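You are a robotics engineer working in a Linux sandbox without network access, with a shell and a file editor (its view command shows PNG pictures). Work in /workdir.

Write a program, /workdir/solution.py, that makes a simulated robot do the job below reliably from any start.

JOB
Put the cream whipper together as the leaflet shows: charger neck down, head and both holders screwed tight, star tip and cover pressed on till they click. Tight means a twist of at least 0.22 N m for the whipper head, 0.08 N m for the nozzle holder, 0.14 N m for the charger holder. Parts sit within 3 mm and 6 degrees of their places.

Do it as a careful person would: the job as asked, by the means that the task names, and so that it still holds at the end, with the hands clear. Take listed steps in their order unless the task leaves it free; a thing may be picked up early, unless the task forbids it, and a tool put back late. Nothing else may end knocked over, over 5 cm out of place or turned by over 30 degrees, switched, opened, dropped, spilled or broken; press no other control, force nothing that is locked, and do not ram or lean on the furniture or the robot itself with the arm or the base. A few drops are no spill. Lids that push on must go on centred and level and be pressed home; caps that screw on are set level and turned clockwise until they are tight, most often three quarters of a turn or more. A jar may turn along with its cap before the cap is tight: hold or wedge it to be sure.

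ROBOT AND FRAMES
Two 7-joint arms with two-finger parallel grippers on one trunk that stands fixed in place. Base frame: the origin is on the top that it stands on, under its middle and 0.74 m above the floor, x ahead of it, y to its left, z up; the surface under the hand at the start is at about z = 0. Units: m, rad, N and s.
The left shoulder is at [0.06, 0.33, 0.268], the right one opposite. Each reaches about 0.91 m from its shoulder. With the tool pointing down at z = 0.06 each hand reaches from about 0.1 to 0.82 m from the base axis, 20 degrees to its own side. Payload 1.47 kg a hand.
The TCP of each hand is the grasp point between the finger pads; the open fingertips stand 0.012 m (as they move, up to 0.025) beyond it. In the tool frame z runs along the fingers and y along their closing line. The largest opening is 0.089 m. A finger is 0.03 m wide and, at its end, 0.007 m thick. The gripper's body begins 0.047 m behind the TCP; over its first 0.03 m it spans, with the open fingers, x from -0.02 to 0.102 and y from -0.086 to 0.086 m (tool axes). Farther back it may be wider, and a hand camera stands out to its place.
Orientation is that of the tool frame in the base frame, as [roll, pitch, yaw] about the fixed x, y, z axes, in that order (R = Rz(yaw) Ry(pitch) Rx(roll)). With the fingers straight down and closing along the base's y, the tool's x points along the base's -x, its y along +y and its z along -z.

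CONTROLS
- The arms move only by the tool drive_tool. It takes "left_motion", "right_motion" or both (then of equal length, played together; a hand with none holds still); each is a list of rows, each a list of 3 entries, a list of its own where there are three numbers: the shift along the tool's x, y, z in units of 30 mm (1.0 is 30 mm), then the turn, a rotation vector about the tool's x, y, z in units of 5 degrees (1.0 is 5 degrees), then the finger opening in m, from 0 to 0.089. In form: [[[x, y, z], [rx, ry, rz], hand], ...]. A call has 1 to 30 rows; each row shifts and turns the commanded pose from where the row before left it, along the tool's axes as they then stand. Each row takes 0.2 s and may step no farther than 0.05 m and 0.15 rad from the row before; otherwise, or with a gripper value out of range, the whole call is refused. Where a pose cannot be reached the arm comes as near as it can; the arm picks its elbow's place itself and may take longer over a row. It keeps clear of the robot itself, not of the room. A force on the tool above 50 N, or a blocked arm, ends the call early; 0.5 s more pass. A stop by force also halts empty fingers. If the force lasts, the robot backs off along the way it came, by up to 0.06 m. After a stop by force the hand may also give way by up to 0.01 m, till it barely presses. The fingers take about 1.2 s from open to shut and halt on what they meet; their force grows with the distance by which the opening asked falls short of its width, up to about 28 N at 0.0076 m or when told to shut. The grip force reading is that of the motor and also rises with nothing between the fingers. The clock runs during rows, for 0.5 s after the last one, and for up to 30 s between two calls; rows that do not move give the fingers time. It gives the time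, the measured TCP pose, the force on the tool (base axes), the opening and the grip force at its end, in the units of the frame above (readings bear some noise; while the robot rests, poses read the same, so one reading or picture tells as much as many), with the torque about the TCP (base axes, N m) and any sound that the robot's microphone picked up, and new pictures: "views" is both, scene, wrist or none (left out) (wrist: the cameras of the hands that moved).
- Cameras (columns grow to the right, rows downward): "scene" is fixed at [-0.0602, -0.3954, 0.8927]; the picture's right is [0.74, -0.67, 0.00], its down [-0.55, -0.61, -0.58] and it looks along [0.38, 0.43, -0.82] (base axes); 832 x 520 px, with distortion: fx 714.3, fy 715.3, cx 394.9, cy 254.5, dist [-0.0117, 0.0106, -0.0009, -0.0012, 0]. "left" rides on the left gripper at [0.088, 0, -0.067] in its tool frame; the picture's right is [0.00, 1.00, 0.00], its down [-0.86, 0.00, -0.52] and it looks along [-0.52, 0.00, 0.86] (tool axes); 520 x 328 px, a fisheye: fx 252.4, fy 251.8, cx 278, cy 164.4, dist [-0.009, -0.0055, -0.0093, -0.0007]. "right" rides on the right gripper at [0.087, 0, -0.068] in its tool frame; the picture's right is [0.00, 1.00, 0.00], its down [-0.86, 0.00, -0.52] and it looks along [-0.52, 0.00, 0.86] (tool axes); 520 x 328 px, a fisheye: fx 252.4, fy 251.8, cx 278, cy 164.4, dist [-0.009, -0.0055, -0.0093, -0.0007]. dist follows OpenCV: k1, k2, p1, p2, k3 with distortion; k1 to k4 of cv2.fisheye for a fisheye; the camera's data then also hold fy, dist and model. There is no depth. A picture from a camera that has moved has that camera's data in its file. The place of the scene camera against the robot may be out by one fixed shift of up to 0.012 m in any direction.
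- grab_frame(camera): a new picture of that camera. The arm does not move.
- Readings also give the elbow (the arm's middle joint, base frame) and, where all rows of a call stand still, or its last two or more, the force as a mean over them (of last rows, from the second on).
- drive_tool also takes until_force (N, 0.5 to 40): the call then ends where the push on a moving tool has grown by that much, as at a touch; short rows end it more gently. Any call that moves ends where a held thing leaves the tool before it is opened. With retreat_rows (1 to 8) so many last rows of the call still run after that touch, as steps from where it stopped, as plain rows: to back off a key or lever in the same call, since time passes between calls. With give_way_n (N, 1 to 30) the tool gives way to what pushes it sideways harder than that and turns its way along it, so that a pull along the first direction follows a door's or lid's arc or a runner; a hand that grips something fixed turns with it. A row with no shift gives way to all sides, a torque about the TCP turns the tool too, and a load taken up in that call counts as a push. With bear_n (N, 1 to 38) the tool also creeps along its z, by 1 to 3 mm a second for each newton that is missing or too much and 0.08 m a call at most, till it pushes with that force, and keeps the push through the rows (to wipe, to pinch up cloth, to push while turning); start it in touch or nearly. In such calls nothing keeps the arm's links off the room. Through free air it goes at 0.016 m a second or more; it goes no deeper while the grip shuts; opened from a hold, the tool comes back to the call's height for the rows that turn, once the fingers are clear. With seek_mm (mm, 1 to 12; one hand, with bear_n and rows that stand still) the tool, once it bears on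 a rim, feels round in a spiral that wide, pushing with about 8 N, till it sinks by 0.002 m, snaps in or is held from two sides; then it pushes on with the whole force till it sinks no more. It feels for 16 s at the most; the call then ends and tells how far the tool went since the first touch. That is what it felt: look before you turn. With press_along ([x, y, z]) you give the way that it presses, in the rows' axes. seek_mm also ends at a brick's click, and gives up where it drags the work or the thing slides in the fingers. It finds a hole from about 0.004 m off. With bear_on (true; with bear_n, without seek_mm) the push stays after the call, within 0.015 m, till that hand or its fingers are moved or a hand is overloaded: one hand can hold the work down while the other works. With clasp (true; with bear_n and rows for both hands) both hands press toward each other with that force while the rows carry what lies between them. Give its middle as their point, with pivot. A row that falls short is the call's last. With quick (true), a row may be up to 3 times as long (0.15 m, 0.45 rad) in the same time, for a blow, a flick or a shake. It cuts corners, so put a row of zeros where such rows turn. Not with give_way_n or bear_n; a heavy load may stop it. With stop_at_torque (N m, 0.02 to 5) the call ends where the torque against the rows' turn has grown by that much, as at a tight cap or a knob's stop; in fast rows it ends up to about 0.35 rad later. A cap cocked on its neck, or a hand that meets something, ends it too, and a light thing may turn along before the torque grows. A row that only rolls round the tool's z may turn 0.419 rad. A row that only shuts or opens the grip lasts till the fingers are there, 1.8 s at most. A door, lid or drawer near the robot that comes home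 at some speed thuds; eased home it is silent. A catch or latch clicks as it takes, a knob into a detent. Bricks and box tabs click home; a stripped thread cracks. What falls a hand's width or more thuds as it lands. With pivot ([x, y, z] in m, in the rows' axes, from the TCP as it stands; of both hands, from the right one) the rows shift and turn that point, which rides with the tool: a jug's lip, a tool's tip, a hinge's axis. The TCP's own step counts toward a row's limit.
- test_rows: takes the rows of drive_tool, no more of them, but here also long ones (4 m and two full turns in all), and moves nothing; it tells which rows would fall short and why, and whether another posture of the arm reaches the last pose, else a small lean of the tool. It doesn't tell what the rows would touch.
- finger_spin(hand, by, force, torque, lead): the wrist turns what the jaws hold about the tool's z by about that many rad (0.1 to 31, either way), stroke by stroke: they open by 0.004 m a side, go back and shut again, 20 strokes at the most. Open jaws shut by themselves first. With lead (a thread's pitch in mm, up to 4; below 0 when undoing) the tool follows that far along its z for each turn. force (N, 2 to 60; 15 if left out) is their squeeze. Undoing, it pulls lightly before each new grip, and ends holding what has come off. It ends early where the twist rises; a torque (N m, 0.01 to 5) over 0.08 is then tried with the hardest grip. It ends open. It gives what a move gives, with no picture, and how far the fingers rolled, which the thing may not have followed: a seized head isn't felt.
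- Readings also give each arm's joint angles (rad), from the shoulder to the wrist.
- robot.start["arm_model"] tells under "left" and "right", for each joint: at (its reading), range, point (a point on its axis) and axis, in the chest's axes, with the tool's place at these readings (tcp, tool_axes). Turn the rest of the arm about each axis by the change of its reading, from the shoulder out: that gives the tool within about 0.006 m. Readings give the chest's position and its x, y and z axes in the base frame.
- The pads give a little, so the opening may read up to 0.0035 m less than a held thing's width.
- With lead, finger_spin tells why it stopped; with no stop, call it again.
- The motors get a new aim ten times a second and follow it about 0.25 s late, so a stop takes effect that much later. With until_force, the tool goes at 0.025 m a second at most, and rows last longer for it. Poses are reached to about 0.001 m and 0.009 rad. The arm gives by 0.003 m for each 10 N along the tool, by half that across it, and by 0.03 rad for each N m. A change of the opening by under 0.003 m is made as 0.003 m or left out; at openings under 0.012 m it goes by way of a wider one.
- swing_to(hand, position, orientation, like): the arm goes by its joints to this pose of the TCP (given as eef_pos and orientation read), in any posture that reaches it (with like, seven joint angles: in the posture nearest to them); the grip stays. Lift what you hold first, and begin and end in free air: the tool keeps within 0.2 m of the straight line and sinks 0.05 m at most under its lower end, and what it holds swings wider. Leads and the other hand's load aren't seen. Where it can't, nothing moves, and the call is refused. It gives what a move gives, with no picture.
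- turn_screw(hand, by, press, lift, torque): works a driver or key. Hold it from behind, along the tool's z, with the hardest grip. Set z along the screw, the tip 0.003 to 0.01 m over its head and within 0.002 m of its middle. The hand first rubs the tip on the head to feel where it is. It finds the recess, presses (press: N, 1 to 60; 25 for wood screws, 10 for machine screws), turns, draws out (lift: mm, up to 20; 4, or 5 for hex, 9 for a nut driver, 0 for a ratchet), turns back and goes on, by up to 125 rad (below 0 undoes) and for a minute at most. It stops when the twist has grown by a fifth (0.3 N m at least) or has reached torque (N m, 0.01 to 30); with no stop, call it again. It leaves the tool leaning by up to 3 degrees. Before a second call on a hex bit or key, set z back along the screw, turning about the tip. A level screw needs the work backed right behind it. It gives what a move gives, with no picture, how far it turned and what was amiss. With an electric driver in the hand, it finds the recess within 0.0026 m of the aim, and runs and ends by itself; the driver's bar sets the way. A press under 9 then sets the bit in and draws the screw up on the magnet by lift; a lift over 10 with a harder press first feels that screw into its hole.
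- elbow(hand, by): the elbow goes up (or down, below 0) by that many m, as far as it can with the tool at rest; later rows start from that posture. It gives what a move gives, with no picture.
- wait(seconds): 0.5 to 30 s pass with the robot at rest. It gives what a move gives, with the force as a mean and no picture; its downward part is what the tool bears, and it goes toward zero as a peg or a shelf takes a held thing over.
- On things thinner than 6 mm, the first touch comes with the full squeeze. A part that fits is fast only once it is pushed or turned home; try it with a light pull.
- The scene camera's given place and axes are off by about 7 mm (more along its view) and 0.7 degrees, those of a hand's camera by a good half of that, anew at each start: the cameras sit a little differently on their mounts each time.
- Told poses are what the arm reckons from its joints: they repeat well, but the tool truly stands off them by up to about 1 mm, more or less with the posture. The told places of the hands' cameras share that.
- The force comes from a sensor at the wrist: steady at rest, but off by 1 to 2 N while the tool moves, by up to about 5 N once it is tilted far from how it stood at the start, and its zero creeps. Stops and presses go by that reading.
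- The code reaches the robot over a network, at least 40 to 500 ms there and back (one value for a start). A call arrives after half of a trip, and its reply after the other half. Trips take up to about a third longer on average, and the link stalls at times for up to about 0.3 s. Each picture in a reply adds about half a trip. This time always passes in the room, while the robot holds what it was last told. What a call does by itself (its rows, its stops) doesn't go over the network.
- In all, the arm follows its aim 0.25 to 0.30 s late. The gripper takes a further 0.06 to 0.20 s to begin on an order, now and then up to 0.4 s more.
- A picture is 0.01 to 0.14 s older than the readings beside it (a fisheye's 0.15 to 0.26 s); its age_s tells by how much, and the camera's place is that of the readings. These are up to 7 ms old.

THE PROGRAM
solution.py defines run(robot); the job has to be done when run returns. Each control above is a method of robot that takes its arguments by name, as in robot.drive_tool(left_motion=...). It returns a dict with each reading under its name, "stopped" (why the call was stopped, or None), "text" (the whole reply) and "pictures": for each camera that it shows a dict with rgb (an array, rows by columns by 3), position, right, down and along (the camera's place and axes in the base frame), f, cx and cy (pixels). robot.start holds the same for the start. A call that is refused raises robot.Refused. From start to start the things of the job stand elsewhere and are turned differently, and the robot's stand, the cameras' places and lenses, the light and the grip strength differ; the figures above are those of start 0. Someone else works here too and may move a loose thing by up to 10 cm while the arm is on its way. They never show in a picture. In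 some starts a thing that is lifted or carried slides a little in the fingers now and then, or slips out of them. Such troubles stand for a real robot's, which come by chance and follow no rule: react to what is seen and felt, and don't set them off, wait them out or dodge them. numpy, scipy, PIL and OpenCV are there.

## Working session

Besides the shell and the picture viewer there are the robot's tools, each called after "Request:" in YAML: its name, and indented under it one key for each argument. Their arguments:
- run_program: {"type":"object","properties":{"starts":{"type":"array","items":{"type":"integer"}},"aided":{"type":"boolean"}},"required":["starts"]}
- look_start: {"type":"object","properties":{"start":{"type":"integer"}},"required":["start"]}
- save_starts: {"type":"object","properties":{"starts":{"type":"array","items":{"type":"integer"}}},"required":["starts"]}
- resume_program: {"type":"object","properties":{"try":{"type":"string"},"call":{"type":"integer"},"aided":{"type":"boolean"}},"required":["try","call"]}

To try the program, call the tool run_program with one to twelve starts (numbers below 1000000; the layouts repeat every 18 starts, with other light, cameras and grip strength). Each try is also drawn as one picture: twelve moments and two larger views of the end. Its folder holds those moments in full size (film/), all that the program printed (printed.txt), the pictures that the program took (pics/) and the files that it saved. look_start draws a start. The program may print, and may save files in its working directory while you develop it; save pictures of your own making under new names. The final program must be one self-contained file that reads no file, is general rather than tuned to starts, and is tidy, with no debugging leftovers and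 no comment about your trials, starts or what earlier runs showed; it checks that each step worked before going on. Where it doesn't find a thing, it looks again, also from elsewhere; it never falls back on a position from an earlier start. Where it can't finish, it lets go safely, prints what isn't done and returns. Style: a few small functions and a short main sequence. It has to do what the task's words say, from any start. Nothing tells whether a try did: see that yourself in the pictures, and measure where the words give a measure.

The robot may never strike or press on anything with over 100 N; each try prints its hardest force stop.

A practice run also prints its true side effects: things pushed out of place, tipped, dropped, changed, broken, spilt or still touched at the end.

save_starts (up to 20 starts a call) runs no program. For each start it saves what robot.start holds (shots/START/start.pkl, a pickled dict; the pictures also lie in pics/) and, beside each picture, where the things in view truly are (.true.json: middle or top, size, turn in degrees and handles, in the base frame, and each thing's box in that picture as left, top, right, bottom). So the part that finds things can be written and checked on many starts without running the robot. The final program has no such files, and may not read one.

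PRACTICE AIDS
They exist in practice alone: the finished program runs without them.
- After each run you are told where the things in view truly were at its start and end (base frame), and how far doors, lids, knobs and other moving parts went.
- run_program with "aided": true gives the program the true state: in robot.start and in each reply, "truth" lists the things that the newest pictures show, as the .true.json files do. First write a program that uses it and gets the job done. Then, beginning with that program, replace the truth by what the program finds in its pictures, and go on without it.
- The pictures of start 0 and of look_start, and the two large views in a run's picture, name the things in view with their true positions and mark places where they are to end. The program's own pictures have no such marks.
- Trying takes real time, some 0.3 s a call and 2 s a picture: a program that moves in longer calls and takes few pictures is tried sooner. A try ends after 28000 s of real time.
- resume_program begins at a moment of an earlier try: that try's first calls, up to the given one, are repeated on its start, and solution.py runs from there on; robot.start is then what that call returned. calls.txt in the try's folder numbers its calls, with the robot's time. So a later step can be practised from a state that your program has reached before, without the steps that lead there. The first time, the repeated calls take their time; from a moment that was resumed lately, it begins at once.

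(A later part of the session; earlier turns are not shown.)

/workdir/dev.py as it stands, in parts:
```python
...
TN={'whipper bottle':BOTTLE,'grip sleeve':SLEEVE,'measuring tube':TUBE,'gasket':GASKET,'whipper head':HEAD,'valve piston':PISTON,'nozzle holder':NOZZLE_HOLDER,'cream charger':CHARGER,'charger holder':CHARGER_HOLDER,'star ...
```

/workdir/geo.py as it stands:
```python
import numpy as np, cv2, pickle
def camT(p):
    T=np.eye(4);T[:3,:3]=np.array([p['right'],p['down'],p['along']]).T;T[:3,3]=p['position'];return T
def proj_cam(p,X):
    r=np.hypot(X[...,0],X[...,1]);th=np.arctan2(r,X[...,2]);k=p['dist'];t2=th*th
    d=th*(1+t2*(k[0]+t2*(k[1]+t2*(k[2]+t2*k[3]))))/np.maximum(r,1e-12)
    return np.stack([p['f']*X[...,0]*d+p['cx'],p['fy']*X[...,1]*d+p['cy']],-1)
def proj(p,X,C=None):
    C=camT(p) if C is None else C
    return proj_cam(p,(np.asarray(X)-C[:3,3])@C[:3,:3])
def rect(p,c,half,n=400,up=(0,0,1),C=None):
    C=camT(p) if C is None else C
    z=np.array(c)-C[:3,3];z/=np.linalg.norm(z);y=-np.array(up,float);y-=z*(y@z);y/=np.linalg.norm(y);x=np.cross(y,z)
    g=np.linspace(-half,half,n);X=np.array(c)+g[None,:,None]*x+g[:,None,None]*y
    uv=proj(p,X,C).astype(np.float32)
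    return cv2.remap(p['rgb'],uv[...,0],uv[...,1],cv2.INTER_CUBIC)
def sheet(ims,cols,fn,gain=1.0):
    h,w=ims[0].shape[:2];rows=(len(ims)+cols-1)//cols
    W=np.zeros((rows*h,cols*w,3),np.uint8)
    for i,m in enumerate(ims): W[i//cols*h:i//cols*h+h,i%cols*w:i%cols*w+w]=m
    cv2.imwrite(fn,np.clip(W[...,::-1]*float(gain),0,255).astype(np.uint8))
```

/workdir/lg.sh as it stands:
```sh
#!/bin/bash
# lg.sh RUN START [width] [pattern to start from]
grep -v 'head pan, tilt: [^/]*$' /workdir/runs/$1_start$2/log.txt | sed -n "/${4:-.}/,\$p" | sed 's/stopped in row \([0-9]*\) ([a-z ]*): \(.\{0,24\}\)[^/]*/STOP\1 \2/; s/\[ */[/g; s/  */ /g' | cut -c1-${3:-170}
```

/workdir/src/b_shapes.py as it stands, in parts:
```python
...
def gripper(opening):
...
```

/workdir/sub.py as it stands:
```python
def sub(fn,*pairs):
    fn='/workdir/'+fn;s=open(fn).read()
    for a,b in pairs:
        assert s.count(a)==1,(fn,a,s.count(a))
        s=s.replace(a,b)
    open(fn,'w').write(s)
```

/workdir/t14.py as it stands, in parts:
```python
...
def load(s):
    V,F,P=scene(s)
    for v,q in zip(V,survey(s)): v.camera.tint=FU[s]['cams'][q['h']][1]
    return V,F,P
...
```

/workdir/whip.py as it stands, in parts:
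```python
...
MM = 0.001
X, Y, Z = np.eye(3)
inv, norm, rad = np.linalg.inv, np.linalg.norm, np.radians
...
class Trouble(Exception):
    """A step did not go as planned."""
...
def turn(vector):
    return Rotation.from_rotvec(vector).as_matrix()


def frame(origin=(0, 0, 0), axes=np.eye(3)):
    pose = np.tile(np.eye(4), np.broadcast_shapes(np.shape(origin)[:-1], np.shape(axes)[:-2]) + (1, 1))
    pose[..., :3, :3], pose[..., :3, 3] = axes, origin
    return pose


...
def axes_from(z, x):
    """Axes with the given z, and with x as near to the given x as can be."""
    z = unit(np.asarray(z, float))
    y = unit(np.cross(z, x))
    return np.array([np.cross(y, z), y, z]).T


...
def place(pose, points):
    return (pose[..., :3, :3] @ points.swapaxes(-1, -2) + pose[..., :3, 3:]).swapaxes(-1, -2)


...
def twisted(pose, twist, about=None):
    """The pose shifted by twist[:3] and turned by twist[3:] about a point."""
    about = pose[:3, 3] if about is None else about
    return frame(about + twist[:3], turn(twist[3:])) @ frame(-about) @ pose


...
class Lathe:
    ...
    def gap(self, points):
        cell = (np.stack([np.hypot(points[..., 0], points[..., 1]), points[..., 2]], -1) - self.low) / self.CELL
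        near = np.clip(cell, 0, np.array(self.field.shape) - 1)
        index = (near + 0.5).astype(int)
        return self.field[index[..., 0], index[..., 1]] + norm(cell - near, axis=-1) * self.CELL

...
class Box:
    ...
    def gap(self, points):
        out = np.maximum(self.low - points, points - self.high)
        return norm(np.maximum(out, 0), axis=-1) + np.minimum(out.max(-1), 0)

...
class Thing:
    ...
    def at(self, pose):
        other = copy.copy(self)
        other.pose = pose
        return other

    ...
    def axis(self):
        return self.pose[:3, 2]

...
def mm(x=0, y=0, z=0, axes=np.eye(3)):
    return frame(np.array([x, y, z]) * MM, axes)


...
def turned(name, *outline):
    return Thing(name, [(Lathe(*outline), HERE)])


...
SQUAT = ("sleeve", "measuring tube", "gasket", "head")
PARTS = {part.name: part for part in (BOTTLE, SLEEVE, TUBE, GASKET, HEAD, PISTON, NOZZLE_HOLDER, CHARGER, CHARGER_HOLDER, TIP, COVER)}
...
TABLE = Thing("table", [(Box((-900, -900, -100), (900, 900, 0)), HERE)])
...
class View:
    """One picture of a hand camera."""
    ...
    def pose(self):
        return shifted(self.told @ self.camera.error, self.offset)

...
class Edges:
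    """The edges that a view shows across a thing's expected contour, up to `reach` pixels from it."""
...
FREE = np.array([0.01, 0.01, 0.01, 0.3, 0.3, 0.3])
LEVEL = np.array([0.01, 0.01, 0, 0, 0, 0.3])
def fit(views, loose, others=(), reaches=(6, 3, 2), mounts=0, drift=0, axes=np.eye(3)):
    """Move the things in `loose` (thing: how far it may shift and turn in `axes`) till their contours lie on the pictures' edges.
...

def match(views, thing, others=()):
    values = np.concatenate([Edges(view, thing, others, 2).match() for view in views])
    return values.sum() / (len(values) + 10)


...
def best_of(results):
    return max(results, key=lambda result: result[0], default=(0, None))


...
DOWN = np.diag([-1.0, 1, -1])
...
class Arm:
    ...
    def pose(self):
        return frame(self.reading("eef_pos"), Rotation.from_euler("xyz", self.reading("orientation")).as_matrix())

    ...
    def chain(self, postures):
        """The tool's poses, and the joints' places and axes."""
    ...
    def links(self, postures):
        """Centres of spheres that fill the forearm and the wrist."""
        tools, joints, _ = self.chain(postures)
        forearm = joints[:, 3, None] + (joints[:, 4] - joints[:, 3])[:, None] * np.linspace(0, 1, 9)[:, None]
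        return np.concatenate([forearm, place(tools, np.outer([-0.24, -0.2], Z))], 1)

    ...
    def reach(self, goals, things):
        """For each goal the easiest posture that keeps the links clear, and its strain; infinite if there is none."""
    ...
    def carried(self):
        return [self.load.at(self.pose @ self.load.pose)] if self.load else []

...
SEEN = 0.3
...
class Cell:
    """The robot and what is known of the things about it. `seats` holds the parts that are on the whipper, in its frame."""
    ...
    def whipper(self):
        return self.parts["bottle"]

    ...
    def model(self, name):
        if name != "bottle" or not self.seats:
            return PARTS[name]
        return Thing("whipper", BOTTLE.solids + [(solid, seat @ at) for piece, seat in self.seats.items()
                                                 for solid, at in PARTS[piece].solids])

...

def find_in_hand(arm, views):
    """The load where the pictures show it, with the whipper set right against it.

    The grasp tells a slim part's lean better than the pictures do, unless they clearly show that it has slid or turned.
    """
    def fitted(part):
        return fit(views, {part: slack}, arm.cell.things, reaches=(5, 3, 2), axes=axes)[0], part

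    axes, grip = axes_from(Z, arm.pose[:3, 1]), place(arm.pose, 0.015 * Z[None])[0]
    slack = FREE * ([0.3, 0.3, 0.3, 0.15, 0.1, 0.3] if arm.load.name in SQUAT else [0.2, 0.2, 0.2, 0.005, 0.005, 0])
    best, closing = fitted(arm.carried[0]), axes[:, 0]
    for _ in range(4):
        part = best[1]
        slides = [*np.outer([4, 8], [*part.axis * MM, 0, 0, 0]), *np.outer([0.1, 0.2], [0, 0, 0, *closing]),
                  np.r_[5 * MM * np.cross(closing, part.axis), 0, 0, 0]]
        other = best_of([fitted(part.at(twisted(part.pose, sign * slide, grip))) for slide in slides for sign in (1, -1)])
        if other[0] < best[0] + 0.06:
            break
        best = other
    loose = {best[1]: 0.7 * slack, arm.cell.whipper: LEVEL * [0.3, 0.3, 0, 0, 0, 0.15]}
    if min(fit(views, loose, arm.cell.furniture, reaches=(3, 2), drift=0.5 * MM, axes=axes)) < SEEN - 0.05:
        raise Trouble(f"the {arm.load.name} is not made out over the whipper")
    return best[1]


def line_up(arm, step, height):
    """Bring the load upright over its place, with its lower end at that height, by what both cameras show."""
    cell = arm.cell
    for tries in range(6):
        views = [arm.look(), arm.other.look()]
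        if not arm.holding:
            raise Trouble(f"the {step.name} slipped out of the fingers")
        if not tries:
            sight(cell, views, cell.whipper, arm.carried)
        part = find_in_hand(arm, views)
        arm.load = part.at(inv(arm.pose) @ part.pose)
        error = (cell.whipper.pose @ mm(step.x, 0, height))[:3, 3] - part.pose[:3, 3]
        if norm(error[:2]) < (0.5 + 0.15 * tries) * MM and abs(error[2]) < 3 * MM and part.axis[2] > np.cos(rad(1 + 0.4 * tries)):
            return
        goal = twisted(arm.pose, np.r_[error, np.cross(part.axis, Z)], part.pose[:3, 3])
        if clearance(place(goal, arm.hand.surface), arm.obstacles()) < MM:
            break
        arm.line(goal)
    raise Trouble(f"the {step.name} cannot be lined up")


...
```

View /workdir/v/a.jpg

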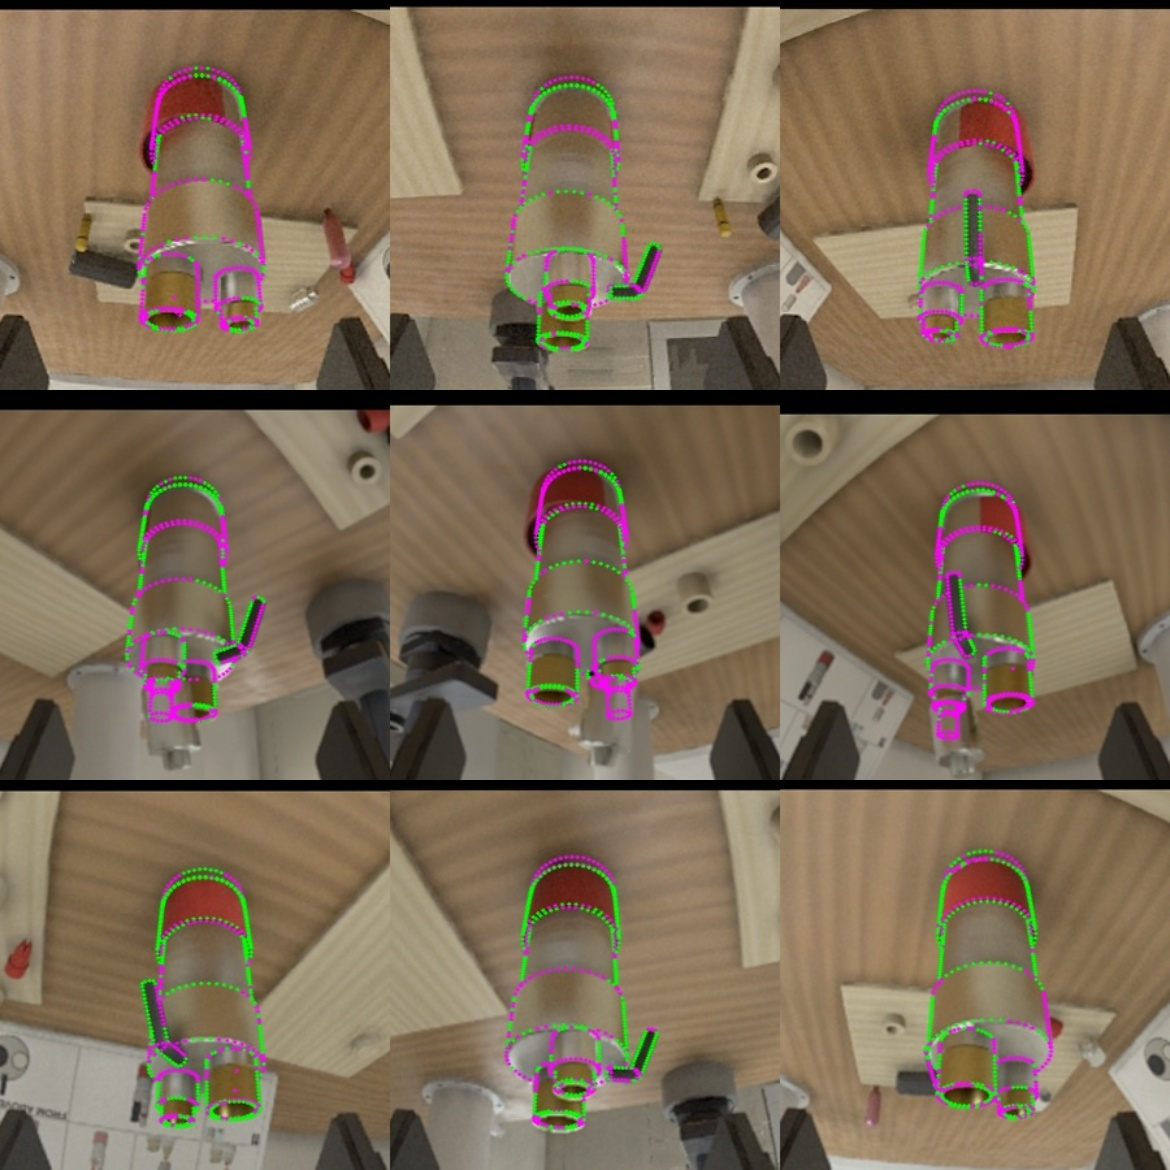

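```bash
cd /workdir; awk '{n=substr($1,2)+0} (n>=374 && n<=381) || (n>=433 && n<=441)' runs/046_start9/calls_full.txt | sed 's/\[ */[/g; s/  */ /g'| cut -c1-170; grep -h "leant" runs/*/calls_full.txt | wc -l; cat > t21.py <<'E'
from devrun import *
c,n,T=pickle.load(open('runs/046_start9/ck_piston.pkl','rb'));a=c.arms[0]
holds = mm(0, 0, 74, turn(rad(np.arange(0, 360, 5))[:, None] * Z) @ turn(rad(88) * Y) @ DOWN) @ frame(-0.075 * Z)
tools=c.whipper.pose@holds;k=norm(tools[:,:3,3]-[.2653,.1076,.0772],axis=1).argmin()
q,s=a.reach(tools[k][None],[TABLE]);print(tools[k,:3,3]*1e3,q,s);L=a.links(q)[0];print(L*1e3)
for t in(*c.room,*c.things): print(t.name,(t.gap(L,0.15).min()*1e3).round(),(t.gap(place(tools[k],gripper(70).surface),0.15).min()*1e3).round(),end='; ')
print();print(a.chain(q)[1][0]*1e3)
E
python3 t21.py; ls runs/046_start9/film
```

```text
 #374 539s w963 bottle_held swing l p[321.1 440.1 278.5] F[0. -0.7 0.4] Mz0.030 o69.6 g0 j7 -2.10 
 #375 541s w965 bottle_held swing l p[358.2 282. 187.5] F[-0.5 -0.4 0.2] Mz0.050 o69.6 g0 j7 -2.16 
 #376 542s w967 bottle_held swing l p[251.2 120.6 76.4] F[-0.8 -0.2 0.3] Mz0.100 o69.6 g0 j7 -2.21 
 #377 543s w968 look wait r {'seconds': 0.5} p[220.4 -520.1 350.2] F[-0.2 1. 0.9] Mz-0.030 o88.8 g0 j7 -2.02 
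 #379 544s w970 bottle_held drive l p[253.6 119.9 77.1] F[-0.6 -0.2 0.3] Mz0.060 o69.6 g0 j7 -2.20 
 #380 547s w973 bottle_held drive l {'until_force': 5} p[217.8 73.3 74.6] F[-0.6 0. 0.2] Mz0.090 o69.6 g0 j7 -2.19 
 #381 549s w981 bottle_held drive l p[218.1 73.3 74.6] F[-0.3 -0.3 0.3] Mz0.030 o51.6 g28 j7 -2.20 
 #433 688s w2362 screw_tight drive r p[208.2 59.4 190.4] F[0.1 0.6 1.3] Mz-0.020 o69.6 g0 j7 2.20 
 #434 689s w2366 bottle_held drive l p[217.5 72.2 74.7] F[-0.6 -0.4 -0.3] Mz0.050 o69.6 g0 j7 -2.19 
 #435 690s w2368 bottle_held drive l p[265.3 107.6 77.2] F[-0.3 -0.3 -0.2] Mz0.000 o69.6 g0 j7 -2.13 the left wrist leant on something, up to 10 N
 #436 693s w2373 screw_tight swing r p[370.6 -133. 270.9] F[-0.1 0.4 1.3] Mz-0.020 o69.6 g0 j7 0.79 the left wrist leant on something, up to 14 N
 #437 695s w2377 screw_tight swing r p[362.8 -364. 331. ] F[-0.2 0.7 0.7] Mz-0.020 o69.6 g0 j7 -0.62 the left wrist leant on something, up to 14 N
 #438 697s w2382 screw_tight swing r p[219.2 -520.4 350. ] F[0.1 1. 1.3] Mz-0.040 o69.6 g0 j7 -2.03 the left wrist leant on something, up to 14 N
 #439 699s w2384 screw_tight drive l p[266.2 108.7 149.2] F[-0.2 -0.4 -0.2] Mz-0.010 o69.6 g0 j7 -2.04 the left wrist leant on something, up to 13 N
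 #440 700s w2386 screw_tight swing l p[352.5 274.1 240.4] F[-0.5 -0.5 -0.1] Mz0.050 o69.6 g0 j7 -2.04 
 #441 702s w2388 screw_tight swing l p[315.1 430.5 305.2] F[-0.3 -0.6 0.2] Mz0.040 o69.6 g0 j7 -2.04 
5
[268.  106.6  76.6] [[ 0.2  0.7  0.   2.2  0.8  1.7 -2.9]] [2.2]
[[281.1 295.5 464.6]
 [302.5 292.  426.4]
 [323.9 288.4 388.3]
 [345.4 284.9 350.1]
 [366.8 281.4 312. ]
 [388.2 277.9 273.8]
 [409.6 274.3 235.7]
 [431.1 270.8 197.6]
 [452.5 267.3 159.4]
 [459.  251.7  85. ]
 [427.2 227.5  83.6]]
table 84.0 21.0; trunk 150.0 150.0; wall and shelf 150.0 150.0; left board 80.0 13.0; right board 150.0 102.0; leaflet 14.0 31.0; charger 150.0 101.0; star tip 150.0 150.0; charger holder 150.0 150.0; piston 150.0 150.0; cover 150.0 150.0; nozzle holder 150.0 150.0; whipper 150.0 39.0; 
[[ 60.2 330.  268. ]
 [ 60.2 330.  268. ]
 [240.5 302.  497.3]
 [281.1 295.5 464.6]
 [452.5 267.3 159.4]
 [452.5 267.3 159.4]
 [387.2 197.2  81.8]]
00_0s.png
01_39s.png
02_125s.png
03_192s.png
04_269s.png
05_413s.png
06_572s.png
07_889s.png
08_1041s.png
09_1225s.png
10_1549s.png
11_1725s.png
```

```bash
cd /workdir/runs; python3 -c "
import cv2,numpy as np,glob
a=[cv2.imread(glob.glob(f)[0])[:,:600] for f in ['046_start0/o0488_insp*','046_start9/o0515_insp*','046_start0/o0550_insp*','046_start9/o0591_insp*','046_start9/o0607_insp*','046_start0/o1070_insp*']]
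im=np.vstack([np.hstack(a[i:i+2]) for i in (0,2,4)]);print(im.shape);cv2.imwrite('/workdir/v/a.jpg',im)"
```

```text
(900, 1200, 3)
```

View /workdir/v/a.jpg

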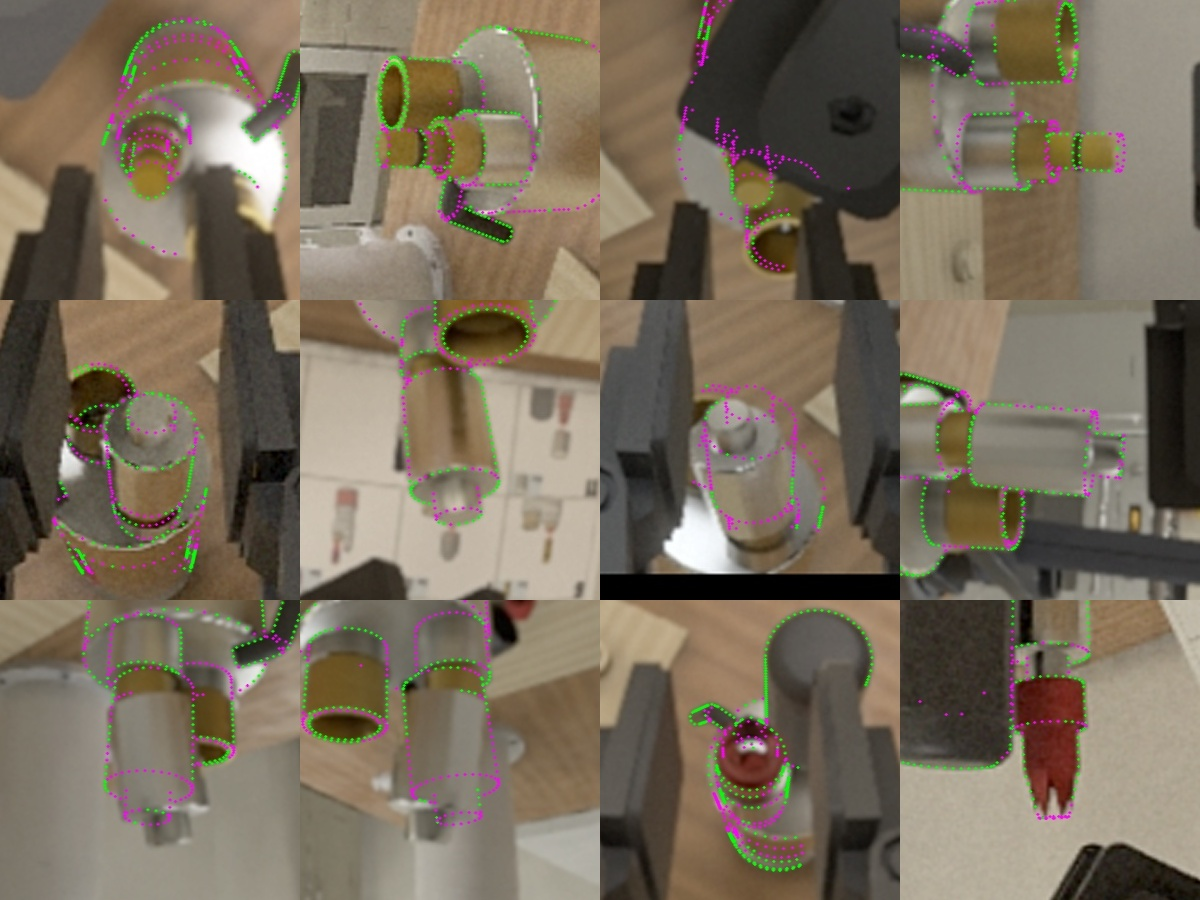

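```bash
cd /workdir; python3 - <<'E'
from sub import sub
sub('src/c_vision.py',
('''def match(views, thing, others=()):
    values = np.concatenate([Edges(view, thing, others, 2).match() for view in views])
    return values.sum() / (len(values) + 10)
''','''def matches(views, thing, others):
    return np.concatenate([Edges(view, thing, others, 2).match() for view in views])


def match(views, thing, others=()):
    values = matches(views, thing, others)
    return values.sum() / (len(values) + 10)
'''))
s=open('src/g_steps.py').read()
a=s.index('def find_in_hand');b=s.index('def line_up(')
s=s[:a]+'''def find_in_hand(arm, views):
    """The load where the pictures show it, with the whipper set right against it.

    It counts as sitting the way it was grasped, unless the pictures clearly show that it has slid or turned.
    """
    def fitted(part):
        fit(views, {part: slack}, arm.cell.things, reaches=(4, 2), axes=axes)
        return (matches(views, part, arm.cell.things) - 0.2).sum(), part

    axes, grip = axes_from(Z, arm.pose[:3, 1]), place(arm.pose, 0.015 * Z[None])[0]
    slack = FREE * ([0.3, 0.3, 0.3, 0.15, 0.1, 0.3] if arm.load.name in SQUAT else [0.1, 0.1, 0.1, 0.005, 0.005, 0])
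    grasped, closing = fitted(arm.load.at(arm.pose @ arm.grasped)), axes[:, 0]
    best = best_of([grasped, fitted(arm.carried[0])])
    for _ in range(4):
        part = best[1]
        slides = [*np.outer([3, 6, 10], [*part.axis * MM, 0, 0, 0]), *np.outer([0.1, 0.2], [0, 0, 0, *closing]),
                  *np.outer([3, 6], [*np.cross(closing, part.axis) * MM, 0, 0, 0])]
        other = best_of([fitted(part.at(twisted(part.pose, sign * slide, grip))) for slide in slides for sign in (1, -1)])
        if other[0] < 1.1 * best[0] + 1:
            break
        best = other
    part = best[1] if best[0] > 1.2 * grasped[0] + 4 else grasped[1]
    loose = {part: slack, arm.cell.whipper: LEVEL * [0.3, 0.3, 0, 0, 0, 0.15]}
    if min(fit(views, loose, arm.cell.furniture, reaches=(3, 2), drift=0.5 * MM, axes=axes)) < SEEN - 0.1:
        raise Trouble(f"the {arm.load.name} is not made out over the whipper")
    return part


'''+s[b:]
open('src/g_steps.py','w').write(s)
E
./build.sh; cat > t22.py <<'E'
# offline test of the in-hand fit on dumps
import sys,glob,types,pickle
from dev import *
import whip as W
from multiprocessing import Pool
cv2.setNumThreads(1)
NT={v.name:k for k,v in TN.items()}
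def load(f,g):
    d=pickle.load(open(f,'rb'));hs=[gripper(o).at(p) for _,_,p,o in d['views']]
    V=[View(l,c,hs[k],hs[1-k]) for k,(l,c,_,_) in enumerate(d['views'])]
    cell=types.SimpleNamespace(seats=d['seats'],furniture=[]);w=Cell.model(cell,'bottle').at(d['whipper']);cell.whipper=w;cell.things=[w]
    n,p=d['load'];g=d.get('grasped',g);arm=types.SimpleNamespace(cell=cell,pose=d['pose'],load=PARTS[n].at(g),grasped=g);arm.carried=[arm.load.at(arm.pose@g)]
    return V,arm,d
def e(part,T,name):
    return (place(part.pose,PARTS[name].middle[None])[0]-T[NT[name]]['centre'])*1e3
def one(a):
    f,g=a;out=f[5:-4]
    for k,sl in enumerate(SL):
        V,arm,d=load(f,g);n=arm.load.name
        if k==0: out+=f" {n[:9]:9} prior{np.round(e(arm.carried[0],d['truth'],n),1)}"
        else:
            P=arm.carried[0];ax=np.cross(arm.pose[:3,1],P.axis);P.pose=twisted(P.pose,np.r_[sl[0]*MM*P.axis+sl[1]*MM*ax,sl[2]*arm.pose[:3,1]],P.centre);arm.grasped=inv(arm.pose)@P.pose
        try: p=W.find_in_hand(arm,V)
        except Trouble: out+=' TROUBLE';continue
        r=e(p,d['truth'],n)-e(arm.cell.whipper,d['truth'],'bottle')
        out+=f" |{norm(r[:2]):4.1f} z{r[2]:4.1f} t{np.degrees(np.arccos(p.axis[2].clip(-1,1))):.0f}"+(f"/{d['truth'][NT[n]]['tilt']} m{match(V,p,[arm.cell.whipper]):.2f}" if k==0 else '')
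    return out
SL=[(0,0,0),(6,0,0),(0,5,0),(0,0,0.2)]
def jobs(pat):
    out=[];last=None
    for f in sorted(glob.glob(pat)):
        d=pickle.load(open(f,'rb'));n=int(f[-8:-4]);key=(f[:-10],d['load'][0])
        if key!=last or (key[1]=='star tip' and n==1050): g=d['load'][1];cnt=0
        last=key;cnt+=1
        if cnt<=3 and (key[1] not in SQUAT or cnt==1): out.append((f,g))
    return out
if __name__=='__main__':
    with Pool(2) as p: print(*p.map(one,jobs(sys.argv[1])),sep='\n')
E
time python3 t22.py 'runs/046*/lu*.pkl'
```

```text
046_start0/lu0093 sleeve    prior[-0.2  0.8  3. ] | 0.6 z 1.1 t1/1 m0.68 | 0.6 z 1.1 t1 | 0.6 z 1.1 t1 | 0.6 z 1.1 t1
046_start0/lu0144 measuring prior[1.5 0.3 0.1] | 0.5 z 0.7 t2/2 m0.56 | 0.5 z 0.7 t2 | 0.5 z 0.7 t2 | 2.8 z 1.1 t9
046_start0/lu0219 gasket    prior[ 2.2  0.6 -1.6] | 0.7 z 0.3 t1/1 m0.66 | 0.7 z 0.3 t1 | 0.7 z 0.3 t1 | 2.6 z-3.7 t17
046_start0/lu0306 head      prior[-0.8  1.   2.5] | 1.0 z 0.4 t0/0 m0.46 | 1.0 z 0.4 t0 | 1.0 z 0.4 t0 | 1.0 z 0.4 t0
046_start0/lu0475 piston    prior[-0.1  0.5  0.3] | 0.9 z 1.2 t0/1 m0.44 | 1.0 z 1.2 t0 | 3.2 z 2.0 t0 | 1.0 z 1.2 t0
046_start0/lu0480 piston    prior[-0.6  0.2  0.6] | 1.0 z 1.5 t0/1 m0.43 | 0.9 z 1.6 t0 | 1.3 z 1.6 t6 | 1.2 z 1.5 t6
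046_start0/lu0522 nozzle ho prior[ 1.2 -0.8  0.2] | 2.2 z 0.4 t0/0 m0.45 | 2.2 z 0.4 t0 | 2.2 z 0.4 t0 | 2.2 z 0.4 t0
046_start0/lu0527 nozzle ho prior[ 1.3 -0.6  0.8] | 1.6 z 1.6 t0/0 m0.41 | 1.7 z 1.6 t0 | 1.7 z 1.6 t0 | 1.6 z 1.5 t0
046_start0/lu0532 nozzle ho prior[ 0.3 -0.6  0.6] | 1.6 z 1.5 t0/0 m0.35 | 1.7 z 1.7 t0 | 1.7 z 1.7 t0 | 1.7 z 1.7 t0
046_start0/lu0664 charger   prior[ 0.  -0.8 -0.3] | 0.8 z 0.1 t0/1 m0.58 | 0.8 z 0.1 t0 | 0.8 z 0.1 t0 | 0.8 z 0.1 t0
046_start0/lu0669 charger   prior[-0.  -0.4  0.6] | 0.4 z 0.9 t0/1 m0.57 | 0.4 z 0.9 t0 | 0.4 z 0.9 t0 | 0.4 z 0.9 t0
046_start0/lu0674 charger   prior[ 0.1 -1.   0.6] | 1.0 z 0.8 t0/1 m0.53 | 1.0 z 0.8 t0 | 1.0 z 0.8 t0 | 1.0 z 0.8 t0
046_start0/lu0721 charger h prior[ 0.7  1.5 -1.2] | 0.4 z 0.9 t0/1 m0.74 | 0.4 z 0.9 t0 | 0.4 z 0.9 t0 | 2.6 z 0.6 t6
046_start0/lu0726 charger h prior[ 0.5  1.4 -1.3] | 0.9 z 0.7 t0/1 m0.71 | 1.1 z 0.9 t0 | 1.0 z 0.7 t0 | 5.7 z-1.7 t11
046_start0/lu0973 star tip  prior[ 0.4 -0.2 -1.2] | 2.4 z-0.4 t0/3 m0.26 | 1.0 z 1.1 t6 | 3.1 z 0.3 t6 | 1.5 z 0.2 t11
046_start0/lu0978 star tip  prior[ 1.  -0.6 -1.3] | 0.9 z-0.4 t12/14 m0.31 | 2.7 z-0.0 t17 |12.7 z-11.1 t12 | 2.6 z-0.1 t17
046_start0/lu0983 star tip  prior[ 0.9 -0.2 -1.6] | 0.6 z-1.7 t12/14 m0.29 | 3.3 z 2.0 t12 | 9.6 z 0.3 t12 | 1.6 z-0.7 t17
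046_start0/lu1050 star tip  prior[ 0.3  0.7 -2.2] | 0.5 z 0.7 t0/2 m0.47 | 0.5 z 0.7 t0 | 0.5 z 0.7 t0 | 0.5 z 0.4 t11
046_start0/lu1055 star tip  prior[-0.   0.7 -2.8] | 0.3 z-0.2 t0/2 m0.39 | 0.3 z-0.1 t0 | 0.3 z-0.2 t0 | 0.3 z-0.2 t0
046_start0/lu1147 cover     prior[ 0.9 -0.9 -1.3] | 2.5 z-0.7 t0/1 m0.38 | 1.5 z 4.3 t0 |10.4 z 4.7 t0 |10.4 z 2.6 t0
046_start0/lu1152 cover     prior[ 1.1 -1.  -1.2] | 4.3 z-1.5 t6/5 m0.45 | 4.3 z-1.6 t6 | 9.5 z-3.2 t6 | 4.3 z-1.5 t6
046_start0/lu1157 cover     prior[ 1.  -1.1 -1.5] | 4.2 z-1.3 t6/5 m0.42 | 4.1 z-1.3 t6 | 9.6 z-3.0 t6 | 4.2 z-1.3 t6
046_start9/lu0101 sleeve    prior[ 2.   1.2 -0.7] | 0.2 z 0.8 t3/3 m0.82 | 0.2 z 0.8 t3 | 0.2 z 0.8 t3 | 0.2 z 0.8 t3
046_start9/lu0179 measuring prior[2.1 1.8 0.4] | 4.5 z 1.2 t1/1 m0.46 | 4.5 z 1.2 t1 | 4.5 z 1.1 t1 | 4.5 z 1.2 t1
046_start9/lu0269 gasket    prior[ 3.3  0.5 -2.8] | 0.5 z 0.4 t2/2 m0.62 | 0.5 z 0.4 t2 | 0.5 z 0.4 t2 | 0.5 z 0.4 t2
046_start9/lu0355 head      prior[-0.1  1.5  1.8] | 0.7 z 0.3 t1/0 m0.49 | 0.7 z 0.2 t1 | 0.7 z 0.2 t1 | 0.7 z 0.2 t1
046_start9/lu0493 piston    prior[-0.1  0.7 -0.4] | 0.7 z 1.1 t0/1 m0.51 | 0.8 z 2.9 t0 | 0.7 z 1.1 t0 | 0.7 z 1.1 t0
046_start9/lu0498 piston    prior[-0.4  1.1 -0. ] | 2.0 z 1.3 t0/1 m0.47 | 1.7 z 3.3 t0 | 2.0 z 1.2 t0 | 2.0 z 1.3 t0
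046_start9/lu0503 piston    prior[-0.4  1.1  0.1] | 1.9 z 1.2 t0/0 m0.43 | 0.8 z 3.6 t0 | 1.9 z 1.1 t0 | 2.0 z 1.1 t0
046_start9/lu0555 nozzle ho prior[ 0.7 -1.1 -2.1] | 4.5 z-1.7 t0/0 m0.36 | 4.5 z-1.7 t0 | 4.3 z-1.7 t0 | 4.6 z-1.6 t0
046_start9/lu0560 nozzle ho prior[ 0.5 -0.2 -1.4] | 2.7 z-2.6 t0/0 m0.44 | 2.7 z-2.6 t0 | 2.7 z-2.6 t0 | 2.7 z-2.6 t0
046_start9/lu0565 nozzle ho prior[ 0.6 -0.8 -2.2] | 3.0 z-3.5 t0/0 m0.42 | 2.9 z-4.0 t0 | 2.9 z-4.0 t0 | 3.0 z-4.0 t0
real	0m48.799s
user	1m34.242s
sys	0m0.459s
```

```bash
cd /workdir; ./lg.sh 046 9 200 | sed -n '/=== measuring/,/=== head/p' | grep -v "route1" | cut -c1-190; cd runs; python3 -c "
import cv2,numpy as np,glob
a=[cv2.imread(f)[:,:600] for f in sorted(glob.glob('046_start9/o01[789]*find*'))[:2]+sorted(glob.glob('046_start9/o0179*sight*'))+glob.glob('046_start9/o0555*sight*')]
im=np.vstack([np.hstack(a[i:i+2]) for i in (0,2)]);print(im.shape);cv2.imwrite('/workdir/v/a.jpg',im)"
```

```text
=== measuring tube #143 t220 wall395
 note measuring tube 0.56 at[279.5 435.6 21. ] err[-1.5 0.6 2. ] tilt82/82
 #160 review measuring tube cpu0
 plan measuring tube left lean75 z54 w29+16 cpu2
 #165 sight measuring tube 0.54 d[-0.1 -1.1 0. ] err[-1.1 -0.6 2. ] tilt82/82
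 #170 picked measuring tube o29.6
 #179 sight whipper 0.55 d[1.1 -1.7 0. ] err[0.9 -2.4 0. ] tilt0/0
 #179 find_in_hand measuring tube 0.46 d[0.9 -0.4 0.6] err[1.9 2. 1.2] tilt1/1 | whipper 0.60 d[-1.4 0.6 0. ] err[-0.5 -1.7 0. ] tilt0/0 rel[0.8 2.1 140.5] tilt1.1
 #184 find_in_hand measuring tube 0.44 d[1. 0.8 1.4] err[2.2 0.4 1. ] tilt2/0 | whipper 0.61 d[0.8 1. 0. ] err[0.3 -0.8 0. ] tilt0/0 rel[-0.8 -3.7 125.3] tilt2.1
 #189 find_in_hand measuring tube 0.51 d[0.9 0.4 1.1] err[2. -0.9 0.7] tilt1/2 | whipper 0.68 d[0.5 0.3 0. ] err[0.7 -0.4 0. ] tilt0/0 rel[-0.3 -1.7 125. ] tilt1.2
 #194 find_in_hand measuring tube 0.49 d[0.9 0.1 1.3] err[2. -0.5 1. ] tilt1/3 | whipper 0.64 d[0. 0.1 0. ] err[0.8 -0.3 0. ] tilt0/0 rel[0.5 -0.2 125.3] tilt0.5
 #196 lower True z84.7 F[0.2 0.1 -0.1]
 #202 inspect measuring tube 0.59 d[0.4 -1.4 0.6] err[1.4 -0.1 -0.8] tilt0/0 | whipper 0.61 d[-0.6 -0. 0. ] err[0.2 -0.4 0. ] tilt0/0 rel[0.2 -0.8 82.5] tilt0.2
 #202 > press_home
=== gasket #202 t302 wall553
 note gasket 0.56 at[318.4 330.7 21.1] err[-1.6 0.7 -0.9] tilt1/0
 #218 review gasket cpu0
 plan gasket none cpu0
 #218 > unpeg
 plan gasket left lean0 z-7 w43+16 cpu0
 #224 sight gasket 0.60 d[-1.9 -1.4 0. ] err[-3.5 -0.7 -0.9] tilt1/0
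 #235 353s w625 unpeg drive l {'until_force': 5} p[440. 418.9 23.6] F[0. -0.3 0.9] Mz-0.010 o41.2 g1 j7 0.00 STOP10 the force on the tool ch
 note gasket 0.75 at[441.8 419.9 3.3] err[-1.2 -0.1 0.3] tilt1/0
 #248 review gasket cpu0
 plan gasket left lean30 z9 w7+16 cpu0
 #253 sight gasket 0.69 d[-0.9 -1.1 0. ] err[-2.1 -1.2 0.3] tilt1/0
 #259 picked gasket o5.2
 #269 sight whipper 0.44 d[-0.5 0.5 0. ] err[-0.3 0.2 0. ] tilt0/0
 #269 find_in_hand gasket 0.62 d[0. -0.3 -0.8] err[-0.5 0.1 0.4] tilt2/2 | whipper 0.52 d[-0.5 -0.6 0. ] err[-0.8 -0.4 0. ] tilt0/0 rel[-2.8 0.4 156.9] tilt1.7
 in hand moved [-3. -2.4 3.3] 2deg
 #274 find_in_hand gasket 0.61 d[0.3 0. -0.8] err[-0.6 0. 1.1] tilt0/0 | whipper 0.53 d[-0. 0.1 0. ] err[-0.8 -0.3 0. ] tilt0/0 rel[0.2 -0.7 139.6] tilt0.2
 #279 find_in_hand gasket 0.60 d[0.2 0. -0.8] err[-0.6 -0. 1. ] tilt0/0 | whipper 0.52 d[-0. -0.1 0. ] err[-0.8 -0.3 0. ] tilt0/0 rel[0.2 -0.7 138.5] tilt0.2
 #280 lower True z131.7 F[-0.2 -0.5 2.7]
 #286 inspect gasket 0.64 d[0.6 -0.2 -0.6] err[-0. 0.7 0.2] tilt9/8 | whipper 0.53 d[0.1 0. 0. ] err[-0.8 -0.3 0. ] tilt0/0 rel[0.5 -0.3 127.7] tilt8.5
 #286 > press_home
 #296 sight whipper 0.51 d[1.6 1.3 0. ] err[0.8 1. 0. ] tilt0/0
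 #311 447s w818 push drive l p[210. 60.8 150.6] F[0. -0.7 0.4] Mz0.000 o35.6 g0 j7 -2.14 STOP5 the held thing left the 
 #311 push<37 clicked False z150.6
 #325 inspect gasket 0.66 d[-0.2 0.2 -1.1] err[-0.6 1.5 0.2] tilt1/1 | whipper 0.52 d[-1.7 -0.1 0. ] err[-0.9 0.9 0. ] tilt0/0 rel[0.2 0.5 121.7] tilt0.9
=== head #325 t465 wall842
(600, 1200, 3)
```

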